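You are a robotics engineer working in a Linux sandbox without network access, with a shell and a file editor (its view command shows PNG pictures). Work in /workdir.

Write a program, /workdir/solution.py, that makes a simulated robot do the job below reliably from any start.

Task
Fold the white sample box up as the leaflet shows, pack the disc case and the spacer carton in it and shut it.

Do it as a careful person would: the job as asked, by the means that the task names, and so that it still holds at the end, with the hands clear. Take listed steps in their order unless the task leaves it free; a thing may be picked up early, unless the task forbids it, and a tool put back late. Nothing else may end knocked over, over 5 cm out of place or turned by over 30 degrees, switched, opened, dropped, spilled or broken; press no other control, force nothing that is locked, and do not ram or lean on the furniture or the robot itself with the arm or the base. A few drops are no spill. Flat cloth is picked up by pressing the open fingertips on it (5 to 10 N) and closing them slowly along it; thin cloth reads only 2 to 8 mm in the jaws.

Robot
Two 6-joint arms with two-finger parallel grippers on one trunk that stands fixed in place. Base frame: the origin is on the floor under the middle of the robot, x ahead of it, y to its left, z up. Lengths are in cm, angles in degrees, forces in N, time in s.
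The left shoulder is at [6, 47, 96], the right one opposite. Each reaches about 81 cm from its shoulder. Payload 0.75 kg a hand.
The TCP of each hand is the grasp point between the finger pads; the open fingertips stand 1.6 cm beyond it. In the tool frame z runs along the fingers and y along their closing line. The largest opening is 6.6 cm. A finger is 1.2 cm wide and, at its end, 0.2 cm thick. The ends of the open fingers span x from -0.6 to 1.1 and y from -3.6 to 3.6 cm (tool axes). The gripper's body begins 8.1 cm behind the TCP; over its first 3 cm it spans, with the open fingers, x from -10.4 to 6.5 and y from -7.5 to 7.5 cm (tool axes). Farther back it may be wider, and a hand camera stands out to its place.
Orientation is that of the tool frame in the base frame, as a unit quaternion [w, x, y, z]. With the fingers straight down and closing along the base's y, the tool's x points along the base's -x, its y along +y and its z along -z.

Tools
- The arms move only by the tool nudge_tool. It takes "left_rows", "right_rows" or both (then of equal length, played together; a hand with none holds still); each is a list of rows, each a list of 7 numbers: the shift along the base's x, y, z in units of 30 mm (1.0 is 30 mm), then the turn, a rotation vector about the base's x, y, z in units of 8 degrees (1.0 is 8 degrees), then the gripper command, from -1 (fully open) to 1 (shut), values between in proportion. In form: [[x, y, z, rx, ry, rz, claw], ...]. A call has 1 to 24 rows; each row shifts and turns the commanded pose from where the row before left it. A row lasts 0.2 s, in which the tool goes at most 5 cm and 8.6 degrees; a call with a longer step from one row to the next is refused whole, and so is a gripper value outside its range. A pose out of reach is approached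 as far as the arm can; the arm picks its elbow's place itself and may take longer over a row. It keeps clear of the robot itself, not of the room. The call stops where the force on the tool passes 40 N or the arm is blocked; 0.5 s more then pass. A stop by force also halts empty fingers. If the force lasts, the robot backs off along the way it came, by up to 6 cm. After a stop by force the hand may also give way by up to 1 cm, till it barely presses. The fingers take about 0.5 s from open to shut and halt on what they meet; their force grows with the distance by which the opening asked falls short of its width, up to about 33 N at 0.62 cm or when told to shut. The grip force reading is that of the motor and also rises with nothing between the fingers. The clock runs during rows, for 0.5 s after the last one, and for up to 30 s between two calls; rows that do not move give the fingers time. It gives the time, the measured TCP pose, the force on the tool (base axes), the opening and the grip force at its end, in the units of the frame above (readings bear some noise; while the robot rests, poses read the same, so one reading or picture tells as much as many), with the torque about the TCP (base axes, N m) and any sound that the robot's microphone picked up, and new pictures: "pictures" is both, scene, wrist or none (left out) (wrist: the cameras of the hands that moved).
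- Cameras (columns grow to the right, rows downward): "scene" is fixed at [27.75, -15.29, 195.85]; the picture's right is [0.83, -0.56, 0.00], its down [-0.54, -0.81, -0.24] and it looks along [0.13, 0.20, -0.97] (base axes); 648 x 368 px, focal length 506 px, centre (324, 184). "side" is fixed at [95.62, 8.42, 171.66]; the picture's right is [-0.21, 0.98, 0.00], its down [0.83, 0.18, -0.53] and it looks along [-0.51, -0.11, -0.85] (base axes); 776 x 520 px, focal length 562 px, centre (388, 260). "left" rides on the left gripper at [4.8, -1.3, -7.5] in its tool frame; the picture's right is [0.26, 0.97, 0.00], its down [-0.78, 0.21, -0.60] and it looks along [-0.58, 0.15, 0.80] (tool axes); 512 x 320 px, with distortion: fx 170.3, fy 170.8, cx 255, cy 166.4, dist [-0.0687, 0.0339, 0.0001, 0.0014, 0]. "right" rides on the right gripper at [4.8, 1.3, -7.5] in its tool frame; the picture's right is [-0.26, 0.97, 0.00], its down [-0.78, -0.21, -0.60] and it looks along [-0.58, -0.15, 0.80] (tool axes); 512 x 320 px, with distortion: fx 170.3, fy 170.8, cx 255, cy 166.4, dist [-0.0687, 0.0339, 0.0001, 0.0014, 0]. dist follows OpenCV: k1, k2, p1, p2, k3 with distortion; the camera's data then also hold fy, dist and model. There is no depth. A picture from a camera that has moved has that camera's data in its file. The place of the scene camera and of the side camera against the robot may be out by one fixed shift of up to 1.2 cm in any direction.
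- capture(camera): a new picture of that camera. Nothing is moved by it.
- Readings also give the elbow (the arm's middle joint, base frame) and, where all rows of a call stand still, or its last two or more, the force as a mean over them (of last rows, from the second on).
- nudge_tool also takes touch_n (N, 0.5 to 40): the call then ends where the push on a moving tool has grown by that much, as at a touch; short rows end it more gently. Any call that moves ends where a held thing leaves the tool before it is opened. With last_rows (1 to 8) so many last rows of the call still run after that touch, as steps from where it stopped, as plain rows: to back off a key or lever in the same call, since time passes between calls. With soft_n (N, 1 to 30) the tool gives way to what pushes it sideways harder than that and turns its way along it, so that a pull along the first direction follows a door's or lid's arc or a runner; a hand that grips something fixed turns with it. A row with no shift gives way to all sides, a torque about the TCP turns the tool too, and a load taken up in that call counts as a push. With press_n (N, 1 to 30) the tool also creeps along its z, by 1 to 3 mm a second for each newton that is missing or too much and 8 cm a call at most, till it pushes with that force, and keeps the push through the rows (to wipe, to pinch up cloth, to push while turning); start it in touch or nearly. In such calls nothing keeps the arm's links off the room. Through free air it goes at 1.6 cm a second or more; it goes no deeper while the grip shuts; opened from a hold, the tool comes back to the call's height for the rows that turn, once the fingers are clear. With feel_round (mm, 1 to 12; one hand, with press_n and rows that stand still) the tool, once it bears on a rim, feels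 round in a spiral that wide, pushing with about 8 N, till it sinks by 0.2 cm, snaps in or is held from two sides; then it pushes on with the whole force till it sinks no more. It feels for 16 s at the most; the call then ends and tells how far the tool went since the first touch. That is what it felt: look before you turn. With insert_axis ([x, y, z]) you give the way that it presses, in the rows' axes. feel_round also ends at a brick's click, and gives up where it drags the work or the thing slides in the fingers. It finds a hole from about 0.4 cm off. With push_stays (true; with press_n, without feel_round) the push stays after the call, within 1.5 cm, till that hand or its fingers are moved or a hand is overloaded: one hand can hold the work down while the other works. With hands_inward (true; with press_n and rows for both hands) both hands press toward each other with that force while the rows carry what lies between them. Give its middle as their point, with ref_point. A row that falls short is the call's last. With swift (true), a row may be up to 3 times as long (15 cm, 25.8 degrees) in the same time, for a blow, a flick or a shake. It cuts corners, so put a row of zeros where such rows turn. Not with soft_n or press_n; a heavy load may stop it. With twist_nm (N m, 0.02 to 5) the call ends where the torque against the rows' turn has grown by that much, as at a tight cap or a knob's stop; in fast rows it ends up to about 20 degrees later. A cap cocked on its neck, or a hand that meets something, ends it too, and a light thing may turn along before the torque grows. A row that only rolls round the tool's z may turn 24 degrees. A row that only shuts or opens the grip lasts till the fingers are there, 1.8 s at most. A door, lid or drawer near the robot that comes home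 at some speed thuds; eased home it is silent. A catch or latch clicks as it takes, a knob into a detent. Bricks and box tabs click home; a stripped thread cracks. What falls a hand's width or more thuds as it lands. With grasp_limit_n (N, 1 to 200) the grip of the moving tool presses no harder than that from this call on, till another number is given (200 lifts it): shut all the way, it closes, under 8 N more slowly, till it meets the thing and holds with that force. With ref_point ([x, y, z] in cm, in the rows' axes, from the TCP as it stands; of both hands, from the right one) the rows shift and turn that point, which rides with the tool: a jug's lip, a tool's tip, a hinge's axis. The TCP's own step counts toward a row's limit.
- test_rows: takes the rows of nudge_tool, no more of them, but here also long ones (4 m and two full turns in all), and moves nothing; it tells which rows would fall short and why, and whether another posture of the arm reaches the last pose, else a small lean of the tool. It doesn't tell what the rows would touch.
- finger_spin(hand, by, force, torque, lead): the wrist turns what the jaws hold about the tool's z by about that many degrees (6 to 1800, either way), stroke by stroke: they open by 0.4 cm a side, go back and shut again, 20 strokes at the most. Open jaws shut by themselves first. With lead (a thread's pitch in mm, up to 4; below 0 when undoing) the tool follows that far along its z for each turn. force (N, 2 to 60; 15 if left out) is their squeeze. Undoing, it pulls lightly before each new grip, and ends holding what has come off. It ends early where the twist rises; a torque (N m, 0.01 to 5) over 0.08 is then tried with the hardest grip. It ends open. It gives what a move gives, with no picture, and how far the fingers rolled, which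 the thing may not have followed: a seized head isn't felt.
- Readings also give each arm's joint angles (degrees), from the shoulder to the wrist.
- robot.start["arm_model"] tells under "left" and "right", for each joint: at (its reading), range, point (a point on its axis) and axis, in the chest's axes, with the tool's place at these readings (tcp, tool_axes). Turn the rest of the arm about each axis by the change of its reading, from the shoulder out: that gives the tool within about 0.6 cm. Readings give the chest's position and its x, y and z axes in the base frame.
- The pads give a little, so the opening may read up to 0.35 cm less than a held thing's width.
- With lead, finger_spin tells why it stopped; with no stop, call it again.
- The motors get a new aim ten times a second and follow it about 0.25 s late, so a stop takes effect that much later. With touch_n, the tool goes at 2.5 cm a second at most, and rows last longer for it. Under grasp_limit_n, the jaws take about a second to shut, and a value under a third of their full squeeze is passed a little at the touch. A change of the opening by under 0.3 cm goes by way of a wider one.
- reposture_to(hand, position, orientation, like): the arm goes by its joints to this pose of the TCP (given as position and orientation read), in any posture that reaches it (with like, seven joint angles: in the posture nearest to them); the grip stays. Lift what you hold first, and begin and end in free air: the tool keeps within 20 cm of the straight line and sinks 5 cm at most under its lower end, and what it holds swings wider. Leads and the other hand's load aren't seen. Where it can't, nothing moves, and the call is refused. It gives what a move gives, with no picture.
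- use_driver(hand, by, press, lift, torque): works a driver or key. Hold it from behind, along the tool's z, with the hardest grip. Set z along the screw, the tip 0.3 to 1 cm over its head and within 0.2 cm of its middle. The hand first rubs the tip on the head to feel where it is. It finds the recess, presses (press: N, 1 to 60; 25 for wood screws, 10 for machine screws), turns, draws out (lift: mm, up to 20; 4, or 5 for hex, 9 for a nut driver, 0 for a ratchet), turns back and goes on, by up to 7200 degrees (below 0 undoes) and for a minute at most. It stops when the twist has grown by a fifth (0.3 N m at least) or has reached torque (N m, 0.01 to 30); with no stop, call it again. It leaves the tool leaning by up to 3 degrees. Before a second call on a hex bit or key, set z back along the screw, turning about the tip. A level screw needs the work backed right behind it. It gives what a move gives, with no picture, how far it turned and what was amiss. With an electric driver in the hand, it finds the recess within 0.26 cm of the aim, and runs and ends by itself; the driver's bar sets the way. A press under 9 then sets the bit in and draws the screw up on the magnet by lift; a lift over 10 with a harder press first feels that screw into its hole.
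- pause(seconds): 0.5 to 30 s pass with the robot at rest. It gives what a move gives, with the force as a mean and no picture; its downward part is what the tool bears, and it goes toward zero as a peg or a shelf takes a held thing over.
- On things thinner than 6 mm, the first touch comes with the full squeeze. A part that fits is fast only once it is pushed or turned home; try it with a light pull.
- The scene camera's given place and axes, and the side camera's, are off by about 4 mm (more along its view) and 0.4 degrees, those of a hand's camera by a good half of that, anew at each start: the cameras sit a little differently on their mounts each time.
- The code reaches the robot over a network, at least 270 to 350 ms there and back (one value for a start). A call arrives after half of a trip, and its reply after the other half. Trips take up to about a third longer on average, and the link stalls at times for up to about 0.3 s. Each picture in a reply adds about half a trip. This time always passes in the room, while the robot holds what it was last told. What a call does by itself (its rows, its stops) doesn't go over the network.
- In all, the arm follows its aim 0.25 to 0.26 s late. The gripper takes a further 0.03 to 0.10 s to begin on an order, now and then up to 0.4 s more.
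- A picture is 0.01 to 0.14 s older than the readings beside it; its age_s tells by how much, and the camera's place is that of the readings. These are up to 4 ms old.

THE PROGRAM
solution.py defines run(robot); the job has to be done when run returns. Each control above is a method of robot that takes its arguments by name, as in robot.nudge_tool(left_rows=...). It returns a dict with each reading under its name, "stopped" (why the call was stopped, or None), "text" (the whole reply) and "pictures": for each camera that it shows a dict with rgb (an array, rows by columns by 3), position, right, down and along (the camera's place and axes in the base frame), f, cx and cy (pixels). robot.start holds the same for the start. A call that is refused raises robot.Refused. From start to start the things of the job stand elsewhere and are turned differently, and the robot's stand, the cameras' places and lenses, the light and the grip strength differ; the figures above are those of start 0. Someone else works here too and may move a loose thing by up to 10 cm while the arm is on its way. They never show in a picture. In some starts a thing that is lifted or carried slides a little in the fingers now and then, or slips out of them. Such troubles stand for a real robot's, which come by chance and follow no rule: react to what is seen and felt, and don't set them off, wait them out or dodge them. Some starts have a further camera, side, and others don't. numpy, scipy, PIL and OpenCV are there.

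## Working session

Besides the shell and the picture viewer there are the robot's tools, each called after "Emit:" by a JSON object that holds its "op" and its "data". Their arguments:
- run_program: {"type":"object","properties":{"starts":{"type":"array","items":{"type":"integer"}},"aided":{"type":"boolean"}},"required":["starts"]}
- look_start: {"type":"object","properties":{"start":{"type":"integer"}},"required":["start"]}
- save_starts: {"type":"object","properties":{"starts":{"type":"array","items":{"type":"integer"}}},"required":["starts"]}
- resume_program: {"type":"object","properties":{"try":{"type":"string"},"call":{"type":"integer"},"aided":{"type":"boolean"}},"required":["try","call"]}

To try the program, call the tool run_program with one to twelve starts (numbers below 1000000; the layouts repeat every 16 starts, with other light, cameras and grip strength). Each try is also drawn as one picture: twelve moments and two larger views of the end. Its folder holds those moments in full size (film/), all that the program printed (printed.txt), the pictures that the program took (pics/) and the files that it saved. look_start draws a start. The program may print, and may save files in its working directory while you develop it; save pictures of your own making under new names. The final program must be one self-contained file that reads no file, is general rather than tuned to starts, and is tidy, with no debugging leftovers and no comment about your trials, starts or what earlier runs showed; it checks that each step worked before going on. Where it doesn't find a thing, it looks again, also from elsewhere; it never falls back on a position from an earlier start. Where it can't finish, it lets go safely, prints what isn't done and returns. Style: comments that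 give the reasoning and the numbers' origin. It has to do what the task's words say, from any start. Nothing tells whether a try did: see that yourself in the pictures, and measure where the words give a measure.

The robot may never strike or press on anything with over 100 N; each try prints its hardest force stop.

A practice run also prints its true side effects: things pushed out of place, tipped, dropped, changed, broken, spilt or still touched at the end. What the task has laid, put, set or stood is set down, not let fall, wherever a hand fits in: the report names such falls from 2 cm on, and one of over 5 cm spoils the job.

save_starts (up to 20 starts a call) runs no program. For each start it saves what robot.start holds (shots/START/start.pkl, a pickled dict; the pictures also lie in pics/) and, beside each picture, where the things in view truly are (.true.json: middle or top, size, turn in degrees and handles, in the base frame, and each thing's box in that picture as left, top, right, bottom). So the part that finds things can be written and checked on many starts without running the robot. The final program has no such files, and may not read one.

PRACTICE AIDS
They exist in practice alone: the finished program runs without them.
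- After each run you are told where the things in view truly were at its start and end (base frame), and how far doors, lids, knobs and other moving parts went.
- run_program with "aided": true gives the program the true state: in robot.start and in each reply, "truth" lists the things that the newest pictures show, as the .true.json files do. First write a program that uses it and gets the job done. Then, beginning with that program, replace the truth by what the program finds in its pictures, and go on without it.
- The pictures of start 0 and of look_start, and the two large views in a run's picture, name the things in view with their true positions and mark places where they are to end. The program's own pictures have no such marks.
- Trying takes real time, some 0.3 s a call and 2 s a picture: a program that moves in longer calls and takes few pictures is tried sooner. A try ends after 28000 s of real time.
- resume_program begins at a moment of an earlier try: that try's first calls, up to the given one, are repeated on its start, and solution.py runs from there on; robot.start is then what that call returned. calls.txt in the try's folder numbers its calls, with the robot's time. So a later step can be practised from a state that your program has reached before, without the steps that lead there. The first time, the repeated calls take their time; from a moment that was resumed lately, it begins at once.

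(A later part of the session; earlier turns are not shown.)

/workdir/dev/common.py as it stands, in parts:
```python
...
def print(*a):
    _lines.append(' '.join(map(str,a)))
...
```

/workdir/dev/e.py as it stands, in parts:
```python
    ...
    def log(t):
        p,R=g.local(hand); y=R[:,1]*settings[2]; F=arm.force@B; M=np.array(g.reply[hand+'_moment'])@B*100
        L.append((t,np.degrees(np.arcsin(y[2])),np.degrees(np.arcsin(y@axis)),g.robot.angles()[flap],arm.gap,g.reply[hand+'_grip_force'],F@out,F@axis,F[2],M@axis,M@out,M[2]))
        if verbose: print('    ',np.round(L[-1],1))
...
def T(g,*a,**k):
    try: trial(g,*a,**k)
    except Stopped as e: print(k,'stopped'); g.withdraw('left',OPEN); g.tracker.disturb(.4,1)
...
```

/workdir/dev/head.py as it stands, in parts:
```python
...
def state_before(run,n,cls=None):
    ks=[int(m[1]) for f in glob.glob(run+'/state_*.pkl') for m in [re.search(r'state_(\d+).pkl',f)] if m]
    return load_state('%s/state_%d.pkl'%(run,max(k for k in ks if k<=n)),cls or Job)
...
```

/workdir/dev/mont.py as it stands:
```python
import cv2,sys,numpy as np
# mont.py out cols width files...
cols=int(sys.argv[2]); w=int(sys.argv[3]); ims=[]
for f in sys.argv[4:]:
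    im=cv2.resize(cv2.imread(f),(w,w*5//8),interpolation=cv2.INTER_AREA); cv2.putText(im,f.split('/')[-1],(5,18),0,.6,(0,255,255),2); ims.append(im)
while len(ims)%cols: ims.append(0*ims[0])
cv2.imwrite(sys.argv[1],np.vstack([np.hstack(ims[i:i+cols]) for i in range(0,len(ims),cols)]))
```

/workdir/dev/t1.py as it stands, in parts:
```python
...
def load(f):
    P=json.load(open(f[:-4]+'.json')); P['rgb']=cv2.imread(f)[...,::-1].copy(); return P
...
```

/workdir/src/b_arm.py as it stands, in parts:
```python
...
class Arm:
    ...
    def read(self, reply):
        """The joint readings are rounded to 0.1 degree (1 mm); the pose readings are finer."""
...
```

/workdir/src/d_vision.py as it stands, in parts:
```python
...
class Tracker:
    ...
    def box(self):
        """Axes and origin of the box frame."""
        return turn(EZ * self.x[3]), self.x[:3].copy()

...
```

Emit:
{"op": "resume_program", "data": {"try": "runs/066_start145", "call": 88, "aided": true}}

```text
start 145: the program ran to its end; ended at 378 s after 79 calls; force stops 0; side effects: none; picture: runs/079_start145/film.png
truly, at the start (base frame, cm): white sample box middle [37.0, 10.0, 74.1], turned 51.0 degrees; disc case middle [58.3, -10.4, 75.1], turned 51.0 degrees; white sample box inside top [36.9, 10.1, 74.3], turned 51.0 degrees; spacer carton middle [68.9, -15.9, 75.1], turned 115.0 degrees; white sample box right back ear middle [35.2, 26.5, 74.1], turned to 0.0 degrees (shut 90.0, open 0.0); white sample box right side middle [44.3, 19.2, 74.1], turned to 0.0 degrees (shut 90.0, open 0.0); white sample box back wall middle [27.9, 17.4, 74.1], turned to -0.0 degrees (shut 90.0, open 0.0); leaflet middle [58.6, 31.6, 87.3], turned -43.0 degrees; white sample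 box right lid wing middle [25.6, 32.9, 74.1], turned to 0.0 degrees (shut 90.0, open 0.0); white sample box lid middle [19.1, 24.4, 74.1], turned to 0.0 degrees (shut 90.0, open 0.0); white sample box right front ear middle [53.5, 11.8, 74.1], turned to -0.0 degrees (shut 90.0, open 0.0); white sample box left back ear middle [20.6, 8.2, 74.1], turned to 0.0 degrees (shut 90.0, open 0.0); white sample box front wall middle [46.1, 2.7, 74.1], turned to -0.0 degrees (shut 90.0, open 0.0); white sample box left side middle [29.7, 0.9, 74.1], turned to 0.0 degrees (shut 90.0, open 0.0); white sample box wall top middle [48.4, 0.9, 74.1], turned to -0.0 degrees (shut 90.0, open 0.0); white sample box left lid wing middle [12.2, 16.3, 74.1], turned to 0.0 degrees (shut 90.0, open 0.0)
truly, at the end (base frame, cm): white sample box middle [36.7, 9.9, 74.1], turned 51.0 degrees; disc case middle [61.2, -31.8, 75.1], turned 0.0 degrees; white sample box inside top [36.6, 10.0, 74.3], turned 51.0 degrees; spacer carton middle [68.9, -15.9, 75.1], turned 115.0 degrees; white sample box right side middle [44.0, 19.1, 74.2], turned to 0.8 degrees (shut 90.0, open 0.0); white sample box right front ear middle [53.2, 11.7, 74.2], turned to 0.0 degrees (shut 90.0, open 0.0); white sample box right back ear middle [34.9, 26.3, 74.2], turned to 0.1 degrees (shut 90.0, open 0.0); white sample box front wall middle [45.9, 2.6, 74.2], turned to 0.1 degrees (shut 90.0, open 0.0); white sample box back wall middle [27.5, 17.2, 74.2], turned to 0.0 degrees (shut 90.0, open 0.0); white sample box wall top middle [48.1, 0.8, 74.2], turned to -0.0 degrees (shut 90.0, open 0.0); leaflet middle [58.6, 31.6, 87.3], turned -43.0 degrees; white sample box inner wall middle [50.4, -1.0, 74.2], turned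 to -0.0 degrees (shut 90.0, open 0.0); white sample box left side middle [29.4, 0.7, 74.2], turned to 0.1 degrees (shut 90.0, open 0.0); white sample box right lid wing middle [25.2, 32.8, 74.2], turned to 0.0 degrees (shut 90.0, open 0.0); white sample box left front ear middle [38.6, -6.6, 74.2], turned to -0.0 degrees (shut 90.0, open 0.0); white sample box lid middle [18.8, 24.2, 74.2], turned to -0.0 degrees (shut 90.0, open 0.0)
truly, parts that move: white sample box right back ear turns from 90 (shut) to 0 (open) degrees: 0 at the start, 0 to 0.1 on the way, 0.1 at the end; white sample box right side turns from 90 (shut) to 0 (open) degrees: 0 at the start, 0 to 16.1 on the way, 0.8 at the end; white sample box back wall turns from 90 (shut) to 0 (open) degrees: -0 at the start, -0 to 0.1 on the way, 0 at the end; white sample box right lid wing turns from 90 (shut) to 0 (open) degrees: 0 at the start, 0 to 0 on the way, 0 at the end; white sample box lid turns from 90 (shut) to 0 (open) degrees: 0 at the start, -0.1 to 0 on the way, -0 at the end; white sample box right front ear turns from 90 (shut) to 0 (open) degrees: -0 at the start, -0 to -0 on the way, 0 at the end; white sample box left back ear turns from 90 (shut) to 0 (open) degrees: 0 at the start, 0 to 0.1 on the way, 0 at the end; white sample box front wall turns from 90 (shut) to 0 (open) degrees: -0 at the start, -0 to 0.1 on the way, 0.1 at the end
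  sweep grip 10:12.5/5.97/g11/M-79 9:12.6/5.97/g8/M-71 8:12.6/5.97/g8/M-71 7:12.6/5.94/g8/M-71 6:12.5/5.97/g6/M-70 5:12.4/5.97/g6/M-70 4:0.1/4.86/g0/M-42
(0, 0, 1) {} Z 0 P 24 slip t0 -2.0 flap 12.6 (t 9.5) g6 Fout 2 Fax 2 Fz 21 Max -70 Mout 4 Mz -18 dyaw -1.1 rest 0.1 [0. 0.]
  sweep press 22:12.7/5.94/g12/M-72 20:12.7/5.94/g12/M-75 18:12.7/5.94/g11/M-69 16:12.9/5.94/g11/M-69 14:0.0/4.59/g0/M-20
(0, 0, 1) {} Z 0 P 14 slip t0 -2.0 flap 12.9 (t 9.5) g11 Fout 2 Fax -1 Fz 16 Max -69 Mout -6 Mz -14 dyaw -0.3 rest 0.1 [-0.3  0. ]
     [ -1.8  -2.5  -0.6   0.1   6.2   3.7   1.4   2.7  21.  -76.3  23.5  -6. ]
     [  0.8  -0.1  -0.6   3.1   6.1  11.7   1.    2.9  17.2 -61.2  -6.6   2. ]
     [  2.2   1.3  -0.7   4.7   6.1  11.3   1.2   3.8  20.8 -74.   19.   -1. ]
     [  3.8   2.6  -0.7   6.4   6.1  10.9   1.7   2.4  23.1 -79.   -6.8 -14. ]
     [  5.2   4.   -0.7   8.2   6.1  11.2   1.2   3.5  21.4 -81.   13.4 -12. ]
     [  6.8   5.3  -0.8   9.6   6.1  10.8   2.1  -0.   20.3 -78.1 -11.2 -17. ]
     [  8.2   6.6  -0.7  11.2   6.1  10.3   3.1   0.6  19.8 -81.2 -13.7 -16. ]
     [  9.8   8.   -0.7  12.9   6.1  11.6   2.5   0.7  19.5 -77.3 -10.5 -22. ]
     [ 11.2   9.3  -0.9  14.3   6.1  11.6   3.9   3.1  21.8 -77.1  16.5 -19. ]
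     [ 12.8  10.8  -0.8  16.1   6.   10.8   2.9   0.5  22.4 -76.2  -0.7 -28. ]
     [ 14.2  11.8  -2.    1.2   4.9   0.    0.6   3.   20.6 -44.    0.7   3. ]
(0, 0, 1) {} Z 0 P 24 slip t0 -1.8 flap 16.1 (t 12.8) g11 Fout 3 Fax 2 Fz 22 Max -77 Mout 8 Mz -24 dyaw -1.2 rest 0.8 [-0.1  0.1]
```

```bash
cd /workdir; cat dev/step; dev/step 066_start144 tuck 'tuck|lid|back ' 60 | cut -c1-190; sed -n '/^def make_roles/,$p' src/g_ways.py
```

```text
#!/bin/bash
# step run stepname keepregex [maxlines]
awk -v s="$2" '/^====/{n=$0; sub(/^==== #[0-9]+ /,"",n); p=(n==s)} p' runs/$1/out.txt | grep -v "look#" | python3 -c "
import sys,re
keep=sys.argv[1]
for l in sys.stdin:
    l=re.sub(r' ([A-Za-z]+)=-?\d+',lambda m:m[0] if re.fullmatch(keep,m[1]) else '',l.rstrip())
    l=re.sub(r'np\.\w+\(([^)]*)\)|array',lambda m:m[1] or '',l); print(re.sub(' +',' ',l)[:210])" "$3" | head -${4:-30}
==== #811 tuck
#812 chose ('left', (6.0, 0, 1))
 #831 planted -0.01 24.0 gap 6.09 g0 F [-0. -2. 27.] miss [ 0.05 0.04 -0.01] box 36.4 3.8 0
 #831 level 1.09 -3.0 gap 6.09 g0 F [-0. -2. 27.] miss [ 0.05 0.04 -0.01] box 36.4 3.8 0
 #832 level 0.48 -2.5 gap 6.07 g0 F [ 1. 0. 21.] miss [ 0.03 0.05 -0.06] box 36.4 3.7 0
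 #834 shut 5.5 gap 5.35 g7 F [-1. 1. 21.] miss [ 0.04 0.03 -0.06] box 36.4 3.8 0
 #836 tilt 15.4 gap 3.99 g0 F [ 2. -2. 11.] miss [-0.11 -0.3 -0.19] tuck=4 box 36.3 4.0 0
#839 measured tuck guess 0 seen 2.8+-2.4 true 4.2; fit 0.98 65 box off [ 0.16 -0.31] -0.7
#839 chose ('left', (6.0, 0, 1))
 #849 planted 0.01 24.0 gap 6.13 g0 F [ 2. -1. 17.] miss [-0.01 -0.03 -0.01] tuck=4 box 36.4 3.6 0
 #849 level 0.79 -3.0 gap 6.13 g0 F [ 2. -1. 17.] miss [-0.01 -0.03 -0.01] tuck=4 box 36.4 3.6 0
 #850 level 0.50 -2.5 gap 6.13 g0 F [ 2. -2. 17.] miss [-0.02 -0.03 -0.07] tuck=4 box 36.4 3.6 0
 #852 shut 5.5 gap 5.40 g6 F [ 1. -0. 20.] miss [-0.03 0.09 -0.07] tuck=5 box 36.4 3.7 0
 #854 tilt 15.4 gap 5.23 g9 F [ 2. 2. 20.] miss [-0.05 0.09 -0.1 ] tuck=27 box 36.4 3.7 0
 #855 tilt 28.0 gap 5.04 g10 F [ 1. 5. 26.] miss [-0.03 0.05 -0.09] tuck=42 box 36.4 3.7 0
 #856 tilt 40.0 gap 3.95 g0 F [ 3. -0. 19.] miss [-0.14 -0.25 -0.37] tuck=19 box 36.4 3.8 0
#859 measured tuck guess 12 seen 18.6+-2.8 true 19.1; fit 1.00 58 box off [ 0.19 -0.28] -0.5
#859 chose ('left', (6.0, 0, 1))
 #865 planted -0.03 19.4 gap 6.51 g0 F [ 0. 3. 20.] miss [ 0.14 -0. -0.05] tuck=19 box 36.4 3.7 0
 #866 shut 5.3 gap 5.21 g6 F [ 0. 5. 20.] miss [ 0.08 0.29 -0.01] tuck=20 box 36.3 4.0 0
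 #867 roll 12.0 gap 5.08 g7 F [ 3. 3. 18.] miss [ 0.07 0.28 -0.04] tuck=32 box 36.3 4.0 0
 #868 roll 21.0 gap 4.94 g7 F [ 2. 6. 24.] miss [ 0.07 0.26 -0.01] tuck=44 box 36.3 4.0 0
 #869 roll 30.0 gap 4.91 g6 F [ 3. 5. 22.] miss [ 0.03 0.33 -0. ] tuck=48 box 36.3 4.0 0
 #870 roll 39.0 gap 3.91 g0 F [ 3. 3. 18.] miss [-0.03 -0.03 -0.31] tuck=22 box 36.2 4.0 0
#873 measured tuck guess 39 seen 23.7+-2.4 true 22.5; fit 1.00 58 box off [ 0.16 -0.31] -0.3
#873 chose ('left', (6.0, 0, 1))
 #882 planted -0.06 17.5 gap 6.55 g0 F [ 0. 2. 17.] miss [ 0.03 -0.04 -0.03] tuck=22 box 36.2 4.0 0
 #883 shut 5.1 gap 4.96 g6 F [-1. 6. 21.] miss [-0.05 0.56 -0. ] tuck=23 box 36.1 4.4 0
 #884 roll 12.0 gap 4.85 g8 F [-1. 5. 21.] miss [-0.06 0.56 -0. ] tuck=35 box 36.1 4.4 0
 #885 roll 21.0 gap 4.70 g8 F [ 1. 7. 24.] miss [-0.07 0.51 0.02] tuck=46 box 36.1 4.4 0
 #886 roll 30.0 gap 4.62 g6 F [-0. 12. 23.] miss [-0.05 0.57 -0.02] tuck=55 box 36.1 4.4 0
 #887 roll 39.0 gap 4.45 g6 F [-1. 12. 24.] miss [-0.04 0.54 -0.06] tuck=66 box 36.1 4.4 0
#890 measured tuck guess 32 seen 32.1+-1.7 true 31.2; fit 0.98 56 box off [-0.07 -0.36] -0.5
#890 chose ('left', (6.0, 0, 1))
 #899 planted -0.08 17.0 gap 6.53 g0 F [ 1. 2. 15.] miss [ 0.12 -0.06 -0.05] tuck=31 box 36.8 4.4 0
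 #900 shut 4.9 gap 4.41 g4 F [-0. 8. 20.] miss [-0.02 0.67 0.01] tuck=33 box 36.6 4.9 0
 #901 roll 12.0 gap 4.26 g5 F [ 0. 10. 23.] miss [-0.05 0.8 0.04] tuck=45 box 36.6 4.9 0
 #902 roll 21.0 gap 4.33 g9 F [-1. 13. 26.] miss [-0.01 0.89 0.04] tuck=52 box 36.6 4.9 0
 #903 roll 30.0 gap 4.49 g8 F [-2. 16. 25.] miss [-0.02 0.91 0.09] tuck=55 box 36.6 4.9 0
 #904 roll 39.0 gap 4.37 g6 F [-1. 14. 23.] miss [ 0.01 0.79 -0. ] tuck=65 box 36.5 4.8 0
 #905 stopped in row 2 (left hand): the force on the tool passed its limit at 47 N (the readings are from after the stop); the commanded pose is now the measured one
#911 measured tuck guess 42 seen 31.6+-1.4 true 32.5; fit 0.97 60 box off [ 0.32 -0.34] -0.2
#911 chose ('left', (6.0, 0, 1))
 #919 planted -0.08 17.0 gap 6.53 g0 F [-1. 3. 20.] miss [ 0.12 -0.1 -0.02] tuck=32 box 36.9 4.8 0
 #920 shut 4.9 gap 4.70 g4 F [-1. 8. 25.] miss [0.04 0.41 0.01] tuck=34 box 36.8 5.3 0
 #921 roll 12.0 gap 4.51 g4 F [-2. 7. 27.] miss [ 0.04 0.42 -0.02] tuck=47 box 36.8 5.3 0
 #922 roll 21.0 gap 4.64 g7 F [-1. 10. 29.] miss [0.03 0.57 0.03] tuck=52 box 36.7 5.3 0
 #923 roll 30.0 gap 4.72 g6 F [-2. 13. 31.] miss [0.03 0.55 0.01] tuck=56 box 36.7 5.3 0
 #924 roll 39.0 gap 4.51 g4 F [ 1. 12. 23.] miss [ 0.03 0.42 -0.05] tuck=67 box 36.7 5.2 0
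 #925 stopped in row 2 (left hand): the force on the tool passed its limit at 47 N (the readings are from after the stop); the commanded pose is now the measured one
#931 measured tuck guess 42 seen 32.3+-1.3 true 32.9; fit 0.97 58 box off [ 0.26 -0.35] 0.0
#931 chose ('left', (6.0, 0, 1))
 #942 planted -0.09 17.0 gap 6.51 g0 F [ 1. 2. 15.] miss [ 0.12 -0.01 -0.02] tuck=33 box 37.3 4.5 0
 #943 shut 4.8 gap 3.32 g0 F [ 0. 8. 19.] miss [-0.08 0.73 -0.02] tuck=43 box 37.1 4.9 0
 #944 stopped in row 3 (left hand): the force on the tool passed its limit at 49 N (the readings are from after the stop); the commanded pose is now the measured one
#950 measured tuck guess 42 seen 35.6+-1.2 true 35.9; fit 1.02 60 box off [ 0.29 -0.35] 0.1
#950 chose ('left', (6.0, 0, 1))
 #959 planted -0.08 17.0 gap 6.53 g0 F [ 0. 2. 16.] miss [-0.02 0.02 -0.01] tuck=36 box 37.3 4.4 0
 #960 shut 4.7 gap 3.49 g6 F [-1. 10. 25.] miss [-0.13 0.85 -0.03] tuck=47 box 37.0 5.2 0
 #961 stopped in row 3 (left hand): the force on the tool passed its limit at 52 N (the readings are from after the stop); the commanded pose is now the measured one
def make_roles():
    """For each step, in the leaflet's order, what it asks of one hand or of two."""
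    angles, roles = dict.fromkeys(SIDES, 90), {}
    for side in SIDES:
        roles[side] = [straddle_role(side, {**angles, side: 0})]
    for ear in EARS:
        roles[ear] = [ear_role(ear, angles), pinch_role([PANELS[ear][0]], angles, True)]
        angles[ear] = 85
    roles["inner"] = [straddle_role("inner", angles)]
    on_floor = hold_role([(x, y, abs(y - 3.5)) for x in (-2, 0, 2) for y in (2.5, 4, 5.5)], 2.0, angles)
    roles["raise"] = [raise_role(angles), on_floor]
    roles["front"] = [front_role(angles), on_floor, latch_role(angles)]
    angles.update(front=90, top=90, inner=90)
    for flap in LID_FLAPS:
        roles[flap] = [straddle_role(flap, angles)]
        angles[flap] = 95
    swept = lid_sweep(angles, [lid_angles(total).values() for total in (40, 60, LID_UP)])
    roles["back"] = [lift_role(angles), hold_role([(x, y, abs(y + 2) / 3) for x in (-3, 0, 3) for y in (-4, -2, 0)], 2.0, angles, swept)]
    roles["lid"] = [shut_role(angles), steady_role(angles)]
    return rolesException ignored on flushing sys.stdout:
BrokenPipeError: [Errno 32] Broken pipe
```

```bash
cd /workdir; cat > /tmp/t.py <<'E'
exec(open('/workdir/dev/head.py').read())
L=pickle.load(open('runs/066_start144/log.pkl','rb'))[1]
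for l in L:
    if l['n'] in (881,882,883,884,886,887,899,900,903,905):
        r=l['r']; print(l['n'],{k:r[k] for k in ('left_joint angles','left_position','left_force','left_moment','left_opening','right_position')})
g=state_before('runs/066_start144',890); print(g.tracker.box()); print({k:(v.offsets.round(0)) for k,v in g.solids.items()}); print(np.degrees(g.arms['left'].limits).T)
print({k:(v['centre'] if 'centre' in v else v) for k,v in g.T.items() if k in ('box','leaflet','disc case','spacer carton')})
E
python3 /tmp/t.py; ls runs/066_start144/v89* runs/066_start144/v9[01]*
```

```text
runs/066_start144/v890l.jpg
runs/066_start144/v892l.jpg
runs/066_start144/v897l.jpg
runs/066_start144/v910s.jpg
runs/066_start144/v911l.jpg
runs/066_start144/v914l.jpg
runs/066_start144/v917l.jpgTraceback (most recent call last):
  File "/tmp/t.py", line 2, in <module>
    L=pickle.load(open('runs/066_start144/log.pkl','rb'))[1]
                  ~~~~^^^^^^^^^^^^^^^^^^^^^^^^^^^^^^^^^^
FileNotFoundError: [Errno 2] No such file or directory: 'runs/066_start144/log.pkl'
```

```bash
cd /workdir; ls runs/066_start144 | grep -v "^v[0-9]\|^state_" ; sed -n 1,200p dev/devlib.py | grep -n "log\b\|log.pkl" ; grep -n "^88[3-7]\|^90[0-5]" runs/066_start144/calls.txt | cut -c1-250 | head; python3 dev/mont.py /tmp/m.png 2 700 runs/066_start144/v910s.jpg runs/066_start144/v897l.jpg
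```

```text
calls.txt
film
film.png
out.txt
pics
printed.txt
solution.py
25:    def dump(s): pickle.dump((s.start.get('arm_model'),s.L),open('log.pkl','wb'))
883:883 1915.8 s nudge_tool
884:884 1917.9 s nudge_tool
885:885 1919.9 s nudge_tool
886:886 1921.9 s nudge_tool
887:887 1923.9 s nudge_tool
900:900 1948.6 s nudge_tool
901:901 1950.7 s nudge_tool
902:902 1952.7 s nudge_tool
903:903 1954.7 s nudge_tool
904:904 1957.2 s nudge_tool
```

View /tmp/m.png

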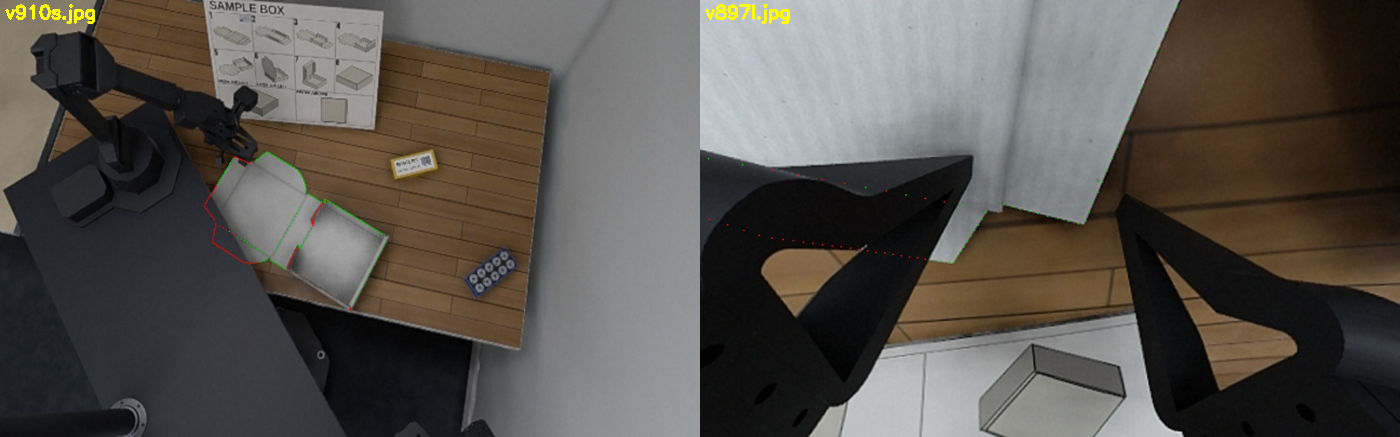

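```bash
cd /workdir; dev/step 066_start144 tuck 'tuck|lid|back ' 400 2>/dev/null| tail -n +61 | grep "measured\|shut\|STOP\|over" | cut -c1-140 | head -24; for s in 146 150; do echo $s; dev/step 066_start$s tuck 'tuck|lid|back ' 400 2>/dev/null| grep "measured\|shut\|STOP\|over\|chose\|stopped" | cut -c1-140 | head -32; done
```

```text
#967 measured tuck guess 46 seen 35.2+-1.1 true 35.5; fit 1.02 59 box off [ 0.23 -0.41] -0.4
 #975 shut 4.7 gap 3.25 g1 F [-1. 7. 25.] miss [-0.08 0.66 -0.03] tuck=46 box 37.3 4.3 0
 #976 stopped in row 3 (left hand): the force on the tool passed its limit at 70 N (the readings are from after the stop); the commanded pos
#982 measured tuck guess 45 seen 35.6+-1.1 true 35.9; fit 1.00 58 box off [ 0.19 -0.35] 0.1
 #992 shut 4.7 gap 3.19 g0 F [ 1. 9. 25.] miss [-0.02 0.88 -0.09] tuck=46 box 37.3 3.9 0
 #993 stopped in row 3 (left hand): the force on the tool passed its limit at 48 N (the readings are from after the stop); the commanded pos
#999 measured tuck guess 46 seen 35.6+-1.3 true 35.9; fit 1.06 51 box off [ 0.2 -0.4] -0.6
 #1010 stopped in row 6 (left hand): the held thing left the tool; the commanded pose is now the measured one
 #1013 shut 4.7 gap 3.13 g0 F [-3. 7. 21.] miss [-0.18 0.79 -0.07] tuck=44 box 37.5 3.2 0
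 #1014 stopped in row 3 (left hand): the force on the tool passed its limit at 47 N (the readings are from after the stop); the commanded po
#1020 measured tuck guess 46 seen 35.5+-1.1 true 35.6; fit 0.98 56 box off [ 0.24 -0.42] 0.0
 #1033 shut 4.7 gap 3.25 g0 F [-2. 10. 20.] miss [-0.06 0.81 -0.05] tuck=46 box 37.5 2.9 0
 #1034 stopped in row 3 (left hand): the force on the tool passed its limit at 69 N (the readings are from after the stop); the commanded po
#1040 measured tuck guess 46 seen 35.8+-1.0 true 35.9; fit 1.02 58 box off [ 0.21 -0.39] -0.3
 #1047 shut 4.7 gap 3.30 g2 F [-1. 7. 20.] miss [-0.1 0.74 -0.05] tuck=46 box 37.6 2.5 0
 #1048 stopped in row 3 (left hand): the force on the tool passed its limit at 67 N (the readings are from after the stop); the commanded po
#1054 measured tuck guess 46 seen 36.1+-1.0 true 35.9; fit 1.02 57 box off [ 0.21 -0.35] -0.7
 #1064 shut 4.7 gap 3.28 g0 F [-2. 9. 22.] miss [-0.15 0.79 -0.05] tuck=46 box 37.6 2.2 0
 #1065 stopped in row 3 (left hand): the force on the tool passed its limit at 64 N (the readings are from after the stop); the commanded po
#1071 measured tuck guess 46 seen 36.1+-1.0 true 35.9; fit 1.04 59 box off [ 0.19 -0.36] -0.1
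 #1080 shut 4.7 gap 3.17 g0 F [-2. 8. 24.] miss [-0.07 0.79 -0.05] tuck=46 box 37.7 1.7 0
 #1081 stopped in row 3 (left hand): the force on the tool passed its limit at 47 N (the readings are from after the stop); the commanded po
#1087 measured tuck guess 46 seen 36.0+-1.0 true 35.8; fit 1.04 57 box off [ 0.25 -0.33] -0.2
 #1096 shut 4.7 gap 3.17 g0 F [ 1. 8. 19.] miss [0.16 0.86 0.01] tuck=45 box 37.8 1.2 0
146
#702 chose ('left', (6.0, 8, 1))
 #715 shut 5.5 gap 5.48 g5 F [ 1. 2. 14.] miss [ 0.14 0.13 -0.06] box 36.3 3.3 0
#722 measured tuck guess 12 seen 11.5+-2.6 true 17.8; fit 0.92 57 box off [0.05 0.17] -0.1
#722 chose ('left', (6.0, 0, 1))
 #731 shut 5.4 gap 4.97 g10 F [-1. 4. 24.] miss [ 0.01 0.34 -0.02] tuck=20 box 36.2 3.4 0
 #737 stopped in row 2 (left hand): the force on the tool passed its limit at 43 N (the readings are from after the stop); the commanded pos
#743 measured tuck guess 21 seen 32.0+-1.3 true 32.5; fit 0.92 58 box off [0.12 0.12] 0.1
#743 chose ('left', (6.0, 0, 1))
 #750 shut 4.9 gap 4.82 g5 F [-3. 8. 27.] miss [0. 0.34 0. ] tuck=34 box 36.5 3.0 0
#757 measured tuck guess 32 seen 37.5+-1.3 true 36.1; fit 0.95 56 box off [-0.37 0.18] -0.8
#757 chose ('left', (6.0, 0, 1))
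 #765 shut 4.6 gap 4.47 g7 F [-2. 8. 26.] miss [-0.01 0.61 -0.03] tuck=38 box 37.2 2.5 0
#772 measured tuck guess 37 seen 37.5+-1.4 true 36.4; fit 0.97 59 box off [-0.55 0.05] -0.9
#772 chose ('left', (6.0, 0, 1))
 #779 shut 4.6 gap 4.40 g7 F [-2. 6. 25.] miss [-0. 0.63 0.01] tuck=38 box 37.8 2.9 0
#786 measured tuck guess 38 seen 35.9+-1.5 true 35.0; fit 0.95 58 box off [-0.6 0.02] -0.7
#786 chose ('left', (6.0, 0, 1))
 #794 shut 4.7 gap 4.40 g6 F [-0. 9. 30.] miss [0.01 0.56 0.02] tuck=38 box 38.3 3.4 0
 #799 stopped in row 2 (left hand): the force on the tool passed its limit at 40 N (the readings are from after the stop); the commanded pos
#805 measured tuck guess 46 seen 34.7+-1.2 true 34.9; fit 0.94 60 box off [0.14 0.15] 0.3
#805 chose ('left', (6.0, 0, 1))
 #813 shut 4.7 gap 4.47 g7 F [-3. 11. 30.] miss [0.02 0.66 0.02] tuck=37 box 38.1 3.6 0
#820 measured tuck guess 35 seen 37.3+-1.4 true 36.6; fit 0.94 59 box off [-0.3 0.03] -1.0
#820 chose ('left', (6.0, 0, 1))
 #828 shut 4.6 gap 4.40 g4 F [-1. 9. 27.] miss [0.03 0.76 0.01] tuck=38 box 38.6 4.2 0
#835 measured tuck guess 37 seen 37.8+-1.4 true 36.8; fit 0.95 58 box off [-0.36 0.11] -0.6
#835 chose ('left', (6.0, 0, 1))
 #842 shut 4.6 gap 4.38 g5 F [-2. 9. 27.] miss [0.03 0.81 0.02] tuck=39 box 38.9 4.3 0
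#849 measured tuck guess 38 seen 37.9+-1.4 true 36.9; fit 0.95 58 box off [-0.5 0.03] -0.8
#849 chose ('left', (6.0, 0, 1))
 #857 shut 4.6 gap 4.42 g6 F [-2. 11. 26.] miss [-0.02 0.77 0. ] tuck=39 box 39.4 4.5 0
#864 measured tuck guess 38 seen 36.4+-1.4 true 35.2; fit 0.93 57 box off [-0.45 0.08] -0.3
150
#731 chose ('left', (6.0, 0, 1))
 #746 shut 5.5 gap 5.43 g4 F [-1. 3. 27.] miss [-0.01 0.08 -0.01] tuck=1 box 36.0 -2.7 0
#753 measured tuck guess 12 seen 14.5+-2.4 true 17.6; fit 0.97 56 box off [ 0.31 -0.5 ] 0.0
#753 chose ('left', (6.0, 0, 1))
 #760 shut 5.4 gap 5.21 g8 F [-2. 6. 25.] miss [0. 0.22 0.01] tuck=18 box 35.9 -2.5 0
#771 measured tuck guess 65 seen 24.3+-2.1 true 22.5; fit 0.98 58 box off [ 0.3 -0.47] -0.1
#771 chose ('left', (6.0, 0, 1))
 #778 shut 5.1 gap 4.97 g6 F [-3. 6. 21.] miss [-0.14 0.5 -0.03] tuck=24 box 35.9 -2.4 0
#785 measured tuck guess 33 seen 34.0+-1.6 true 32.5; fit 0.91 53 box off [ 0.03 -0.46] -0.2
#785 chose ('left', (6.0, 0, 1))
 #792 shut 4.8 gap 4.56 g6 F [-4. 10. 24.] miss [-0.14 0.52 -0.01] tuck=34 box 36.4 -2.5 0
#799 measured tuck guess 41 seen 41.4+-1.3 true 40.7; fit 0.98 56 box off [ 0.22 -0.41] -0.2
#799 chose ('left', (6.0, 0, 1))
 #806 shut 4.4 gap 3.24 g4 F [-4. 10. 26.] miss [-0.13 0.98 -0.04] tuck=47 box 36.4 -2.4 0
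 #807 stopped in row 3 (left hand): the force on the tool passed its limit at 49 N (the readings are from after the stop); the commanded pos
#813 measured tuck guess 51 seen 40.7+-1.0 true 40.7; fit 0.97 57 box off [ 0.29 -0.5 ] -0.6
#813 chose ('left', (4.0, 0, 1))
 #824 shut 4.5 gap 2.86 g0 F [-1. 6. 19.] miss [-0.14 0.59 -0.05] tuck=58 box 36.5 -2.9 0
 #825 stopped in row 4 (left hand): the force on the tool passed its limit at 40 N (the readings are from after the stop); the commanded pos
#831 measured tuck guess 51 seen 40.9+-0.9 true 40.7; fit 1.00 50 box off [ 0.29 -0.48] -0.7
#831 chose ('left', (6.0, 0, 1))
 #839 shut 4.5 gap 2.86 g0 F [-3. 7. 25.] miss [-0.2 0.54 -0.02] tuck=57 box 36.7 -3.7 0
 #840 stopped in row 3 (left hand): the force on the tool passed its limit at 42 N (the readings are from after the stop); the commanded pos
#846 measured tuck guess 51 seen 40.9+-0.9 true 40.7; fit 0.95 53 box off [ 0.28 -0.48] -0.2
#846 chose ('left', (4.0, 0, 1))
 #858 shut 4.5 gap 2.92 g0 F [-4. 8. 24.] miss [-0.13 0.64 -0.06] tuck=56 box 36.9 -4.5 0
#865 measured tuck guess 67 seen 63.7+-0.6 true 63.8; fit 0.94 48 box off [ 0.33 -0.45] 0.2
#865 chose ('left', (4.0, 0, 1))
 #872 over 142.4 gap 2.46 g0 F [ 2. 4. 18.] miss [ 0.08 0.06 -0.01] tuck=143 box 37.1 -5.9 0
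#877 measured tuck guess 80 seen 84.9+-0.7 true 85.3; fit 0.88 75 box off [ 0.3 -0.48] 0.1
```

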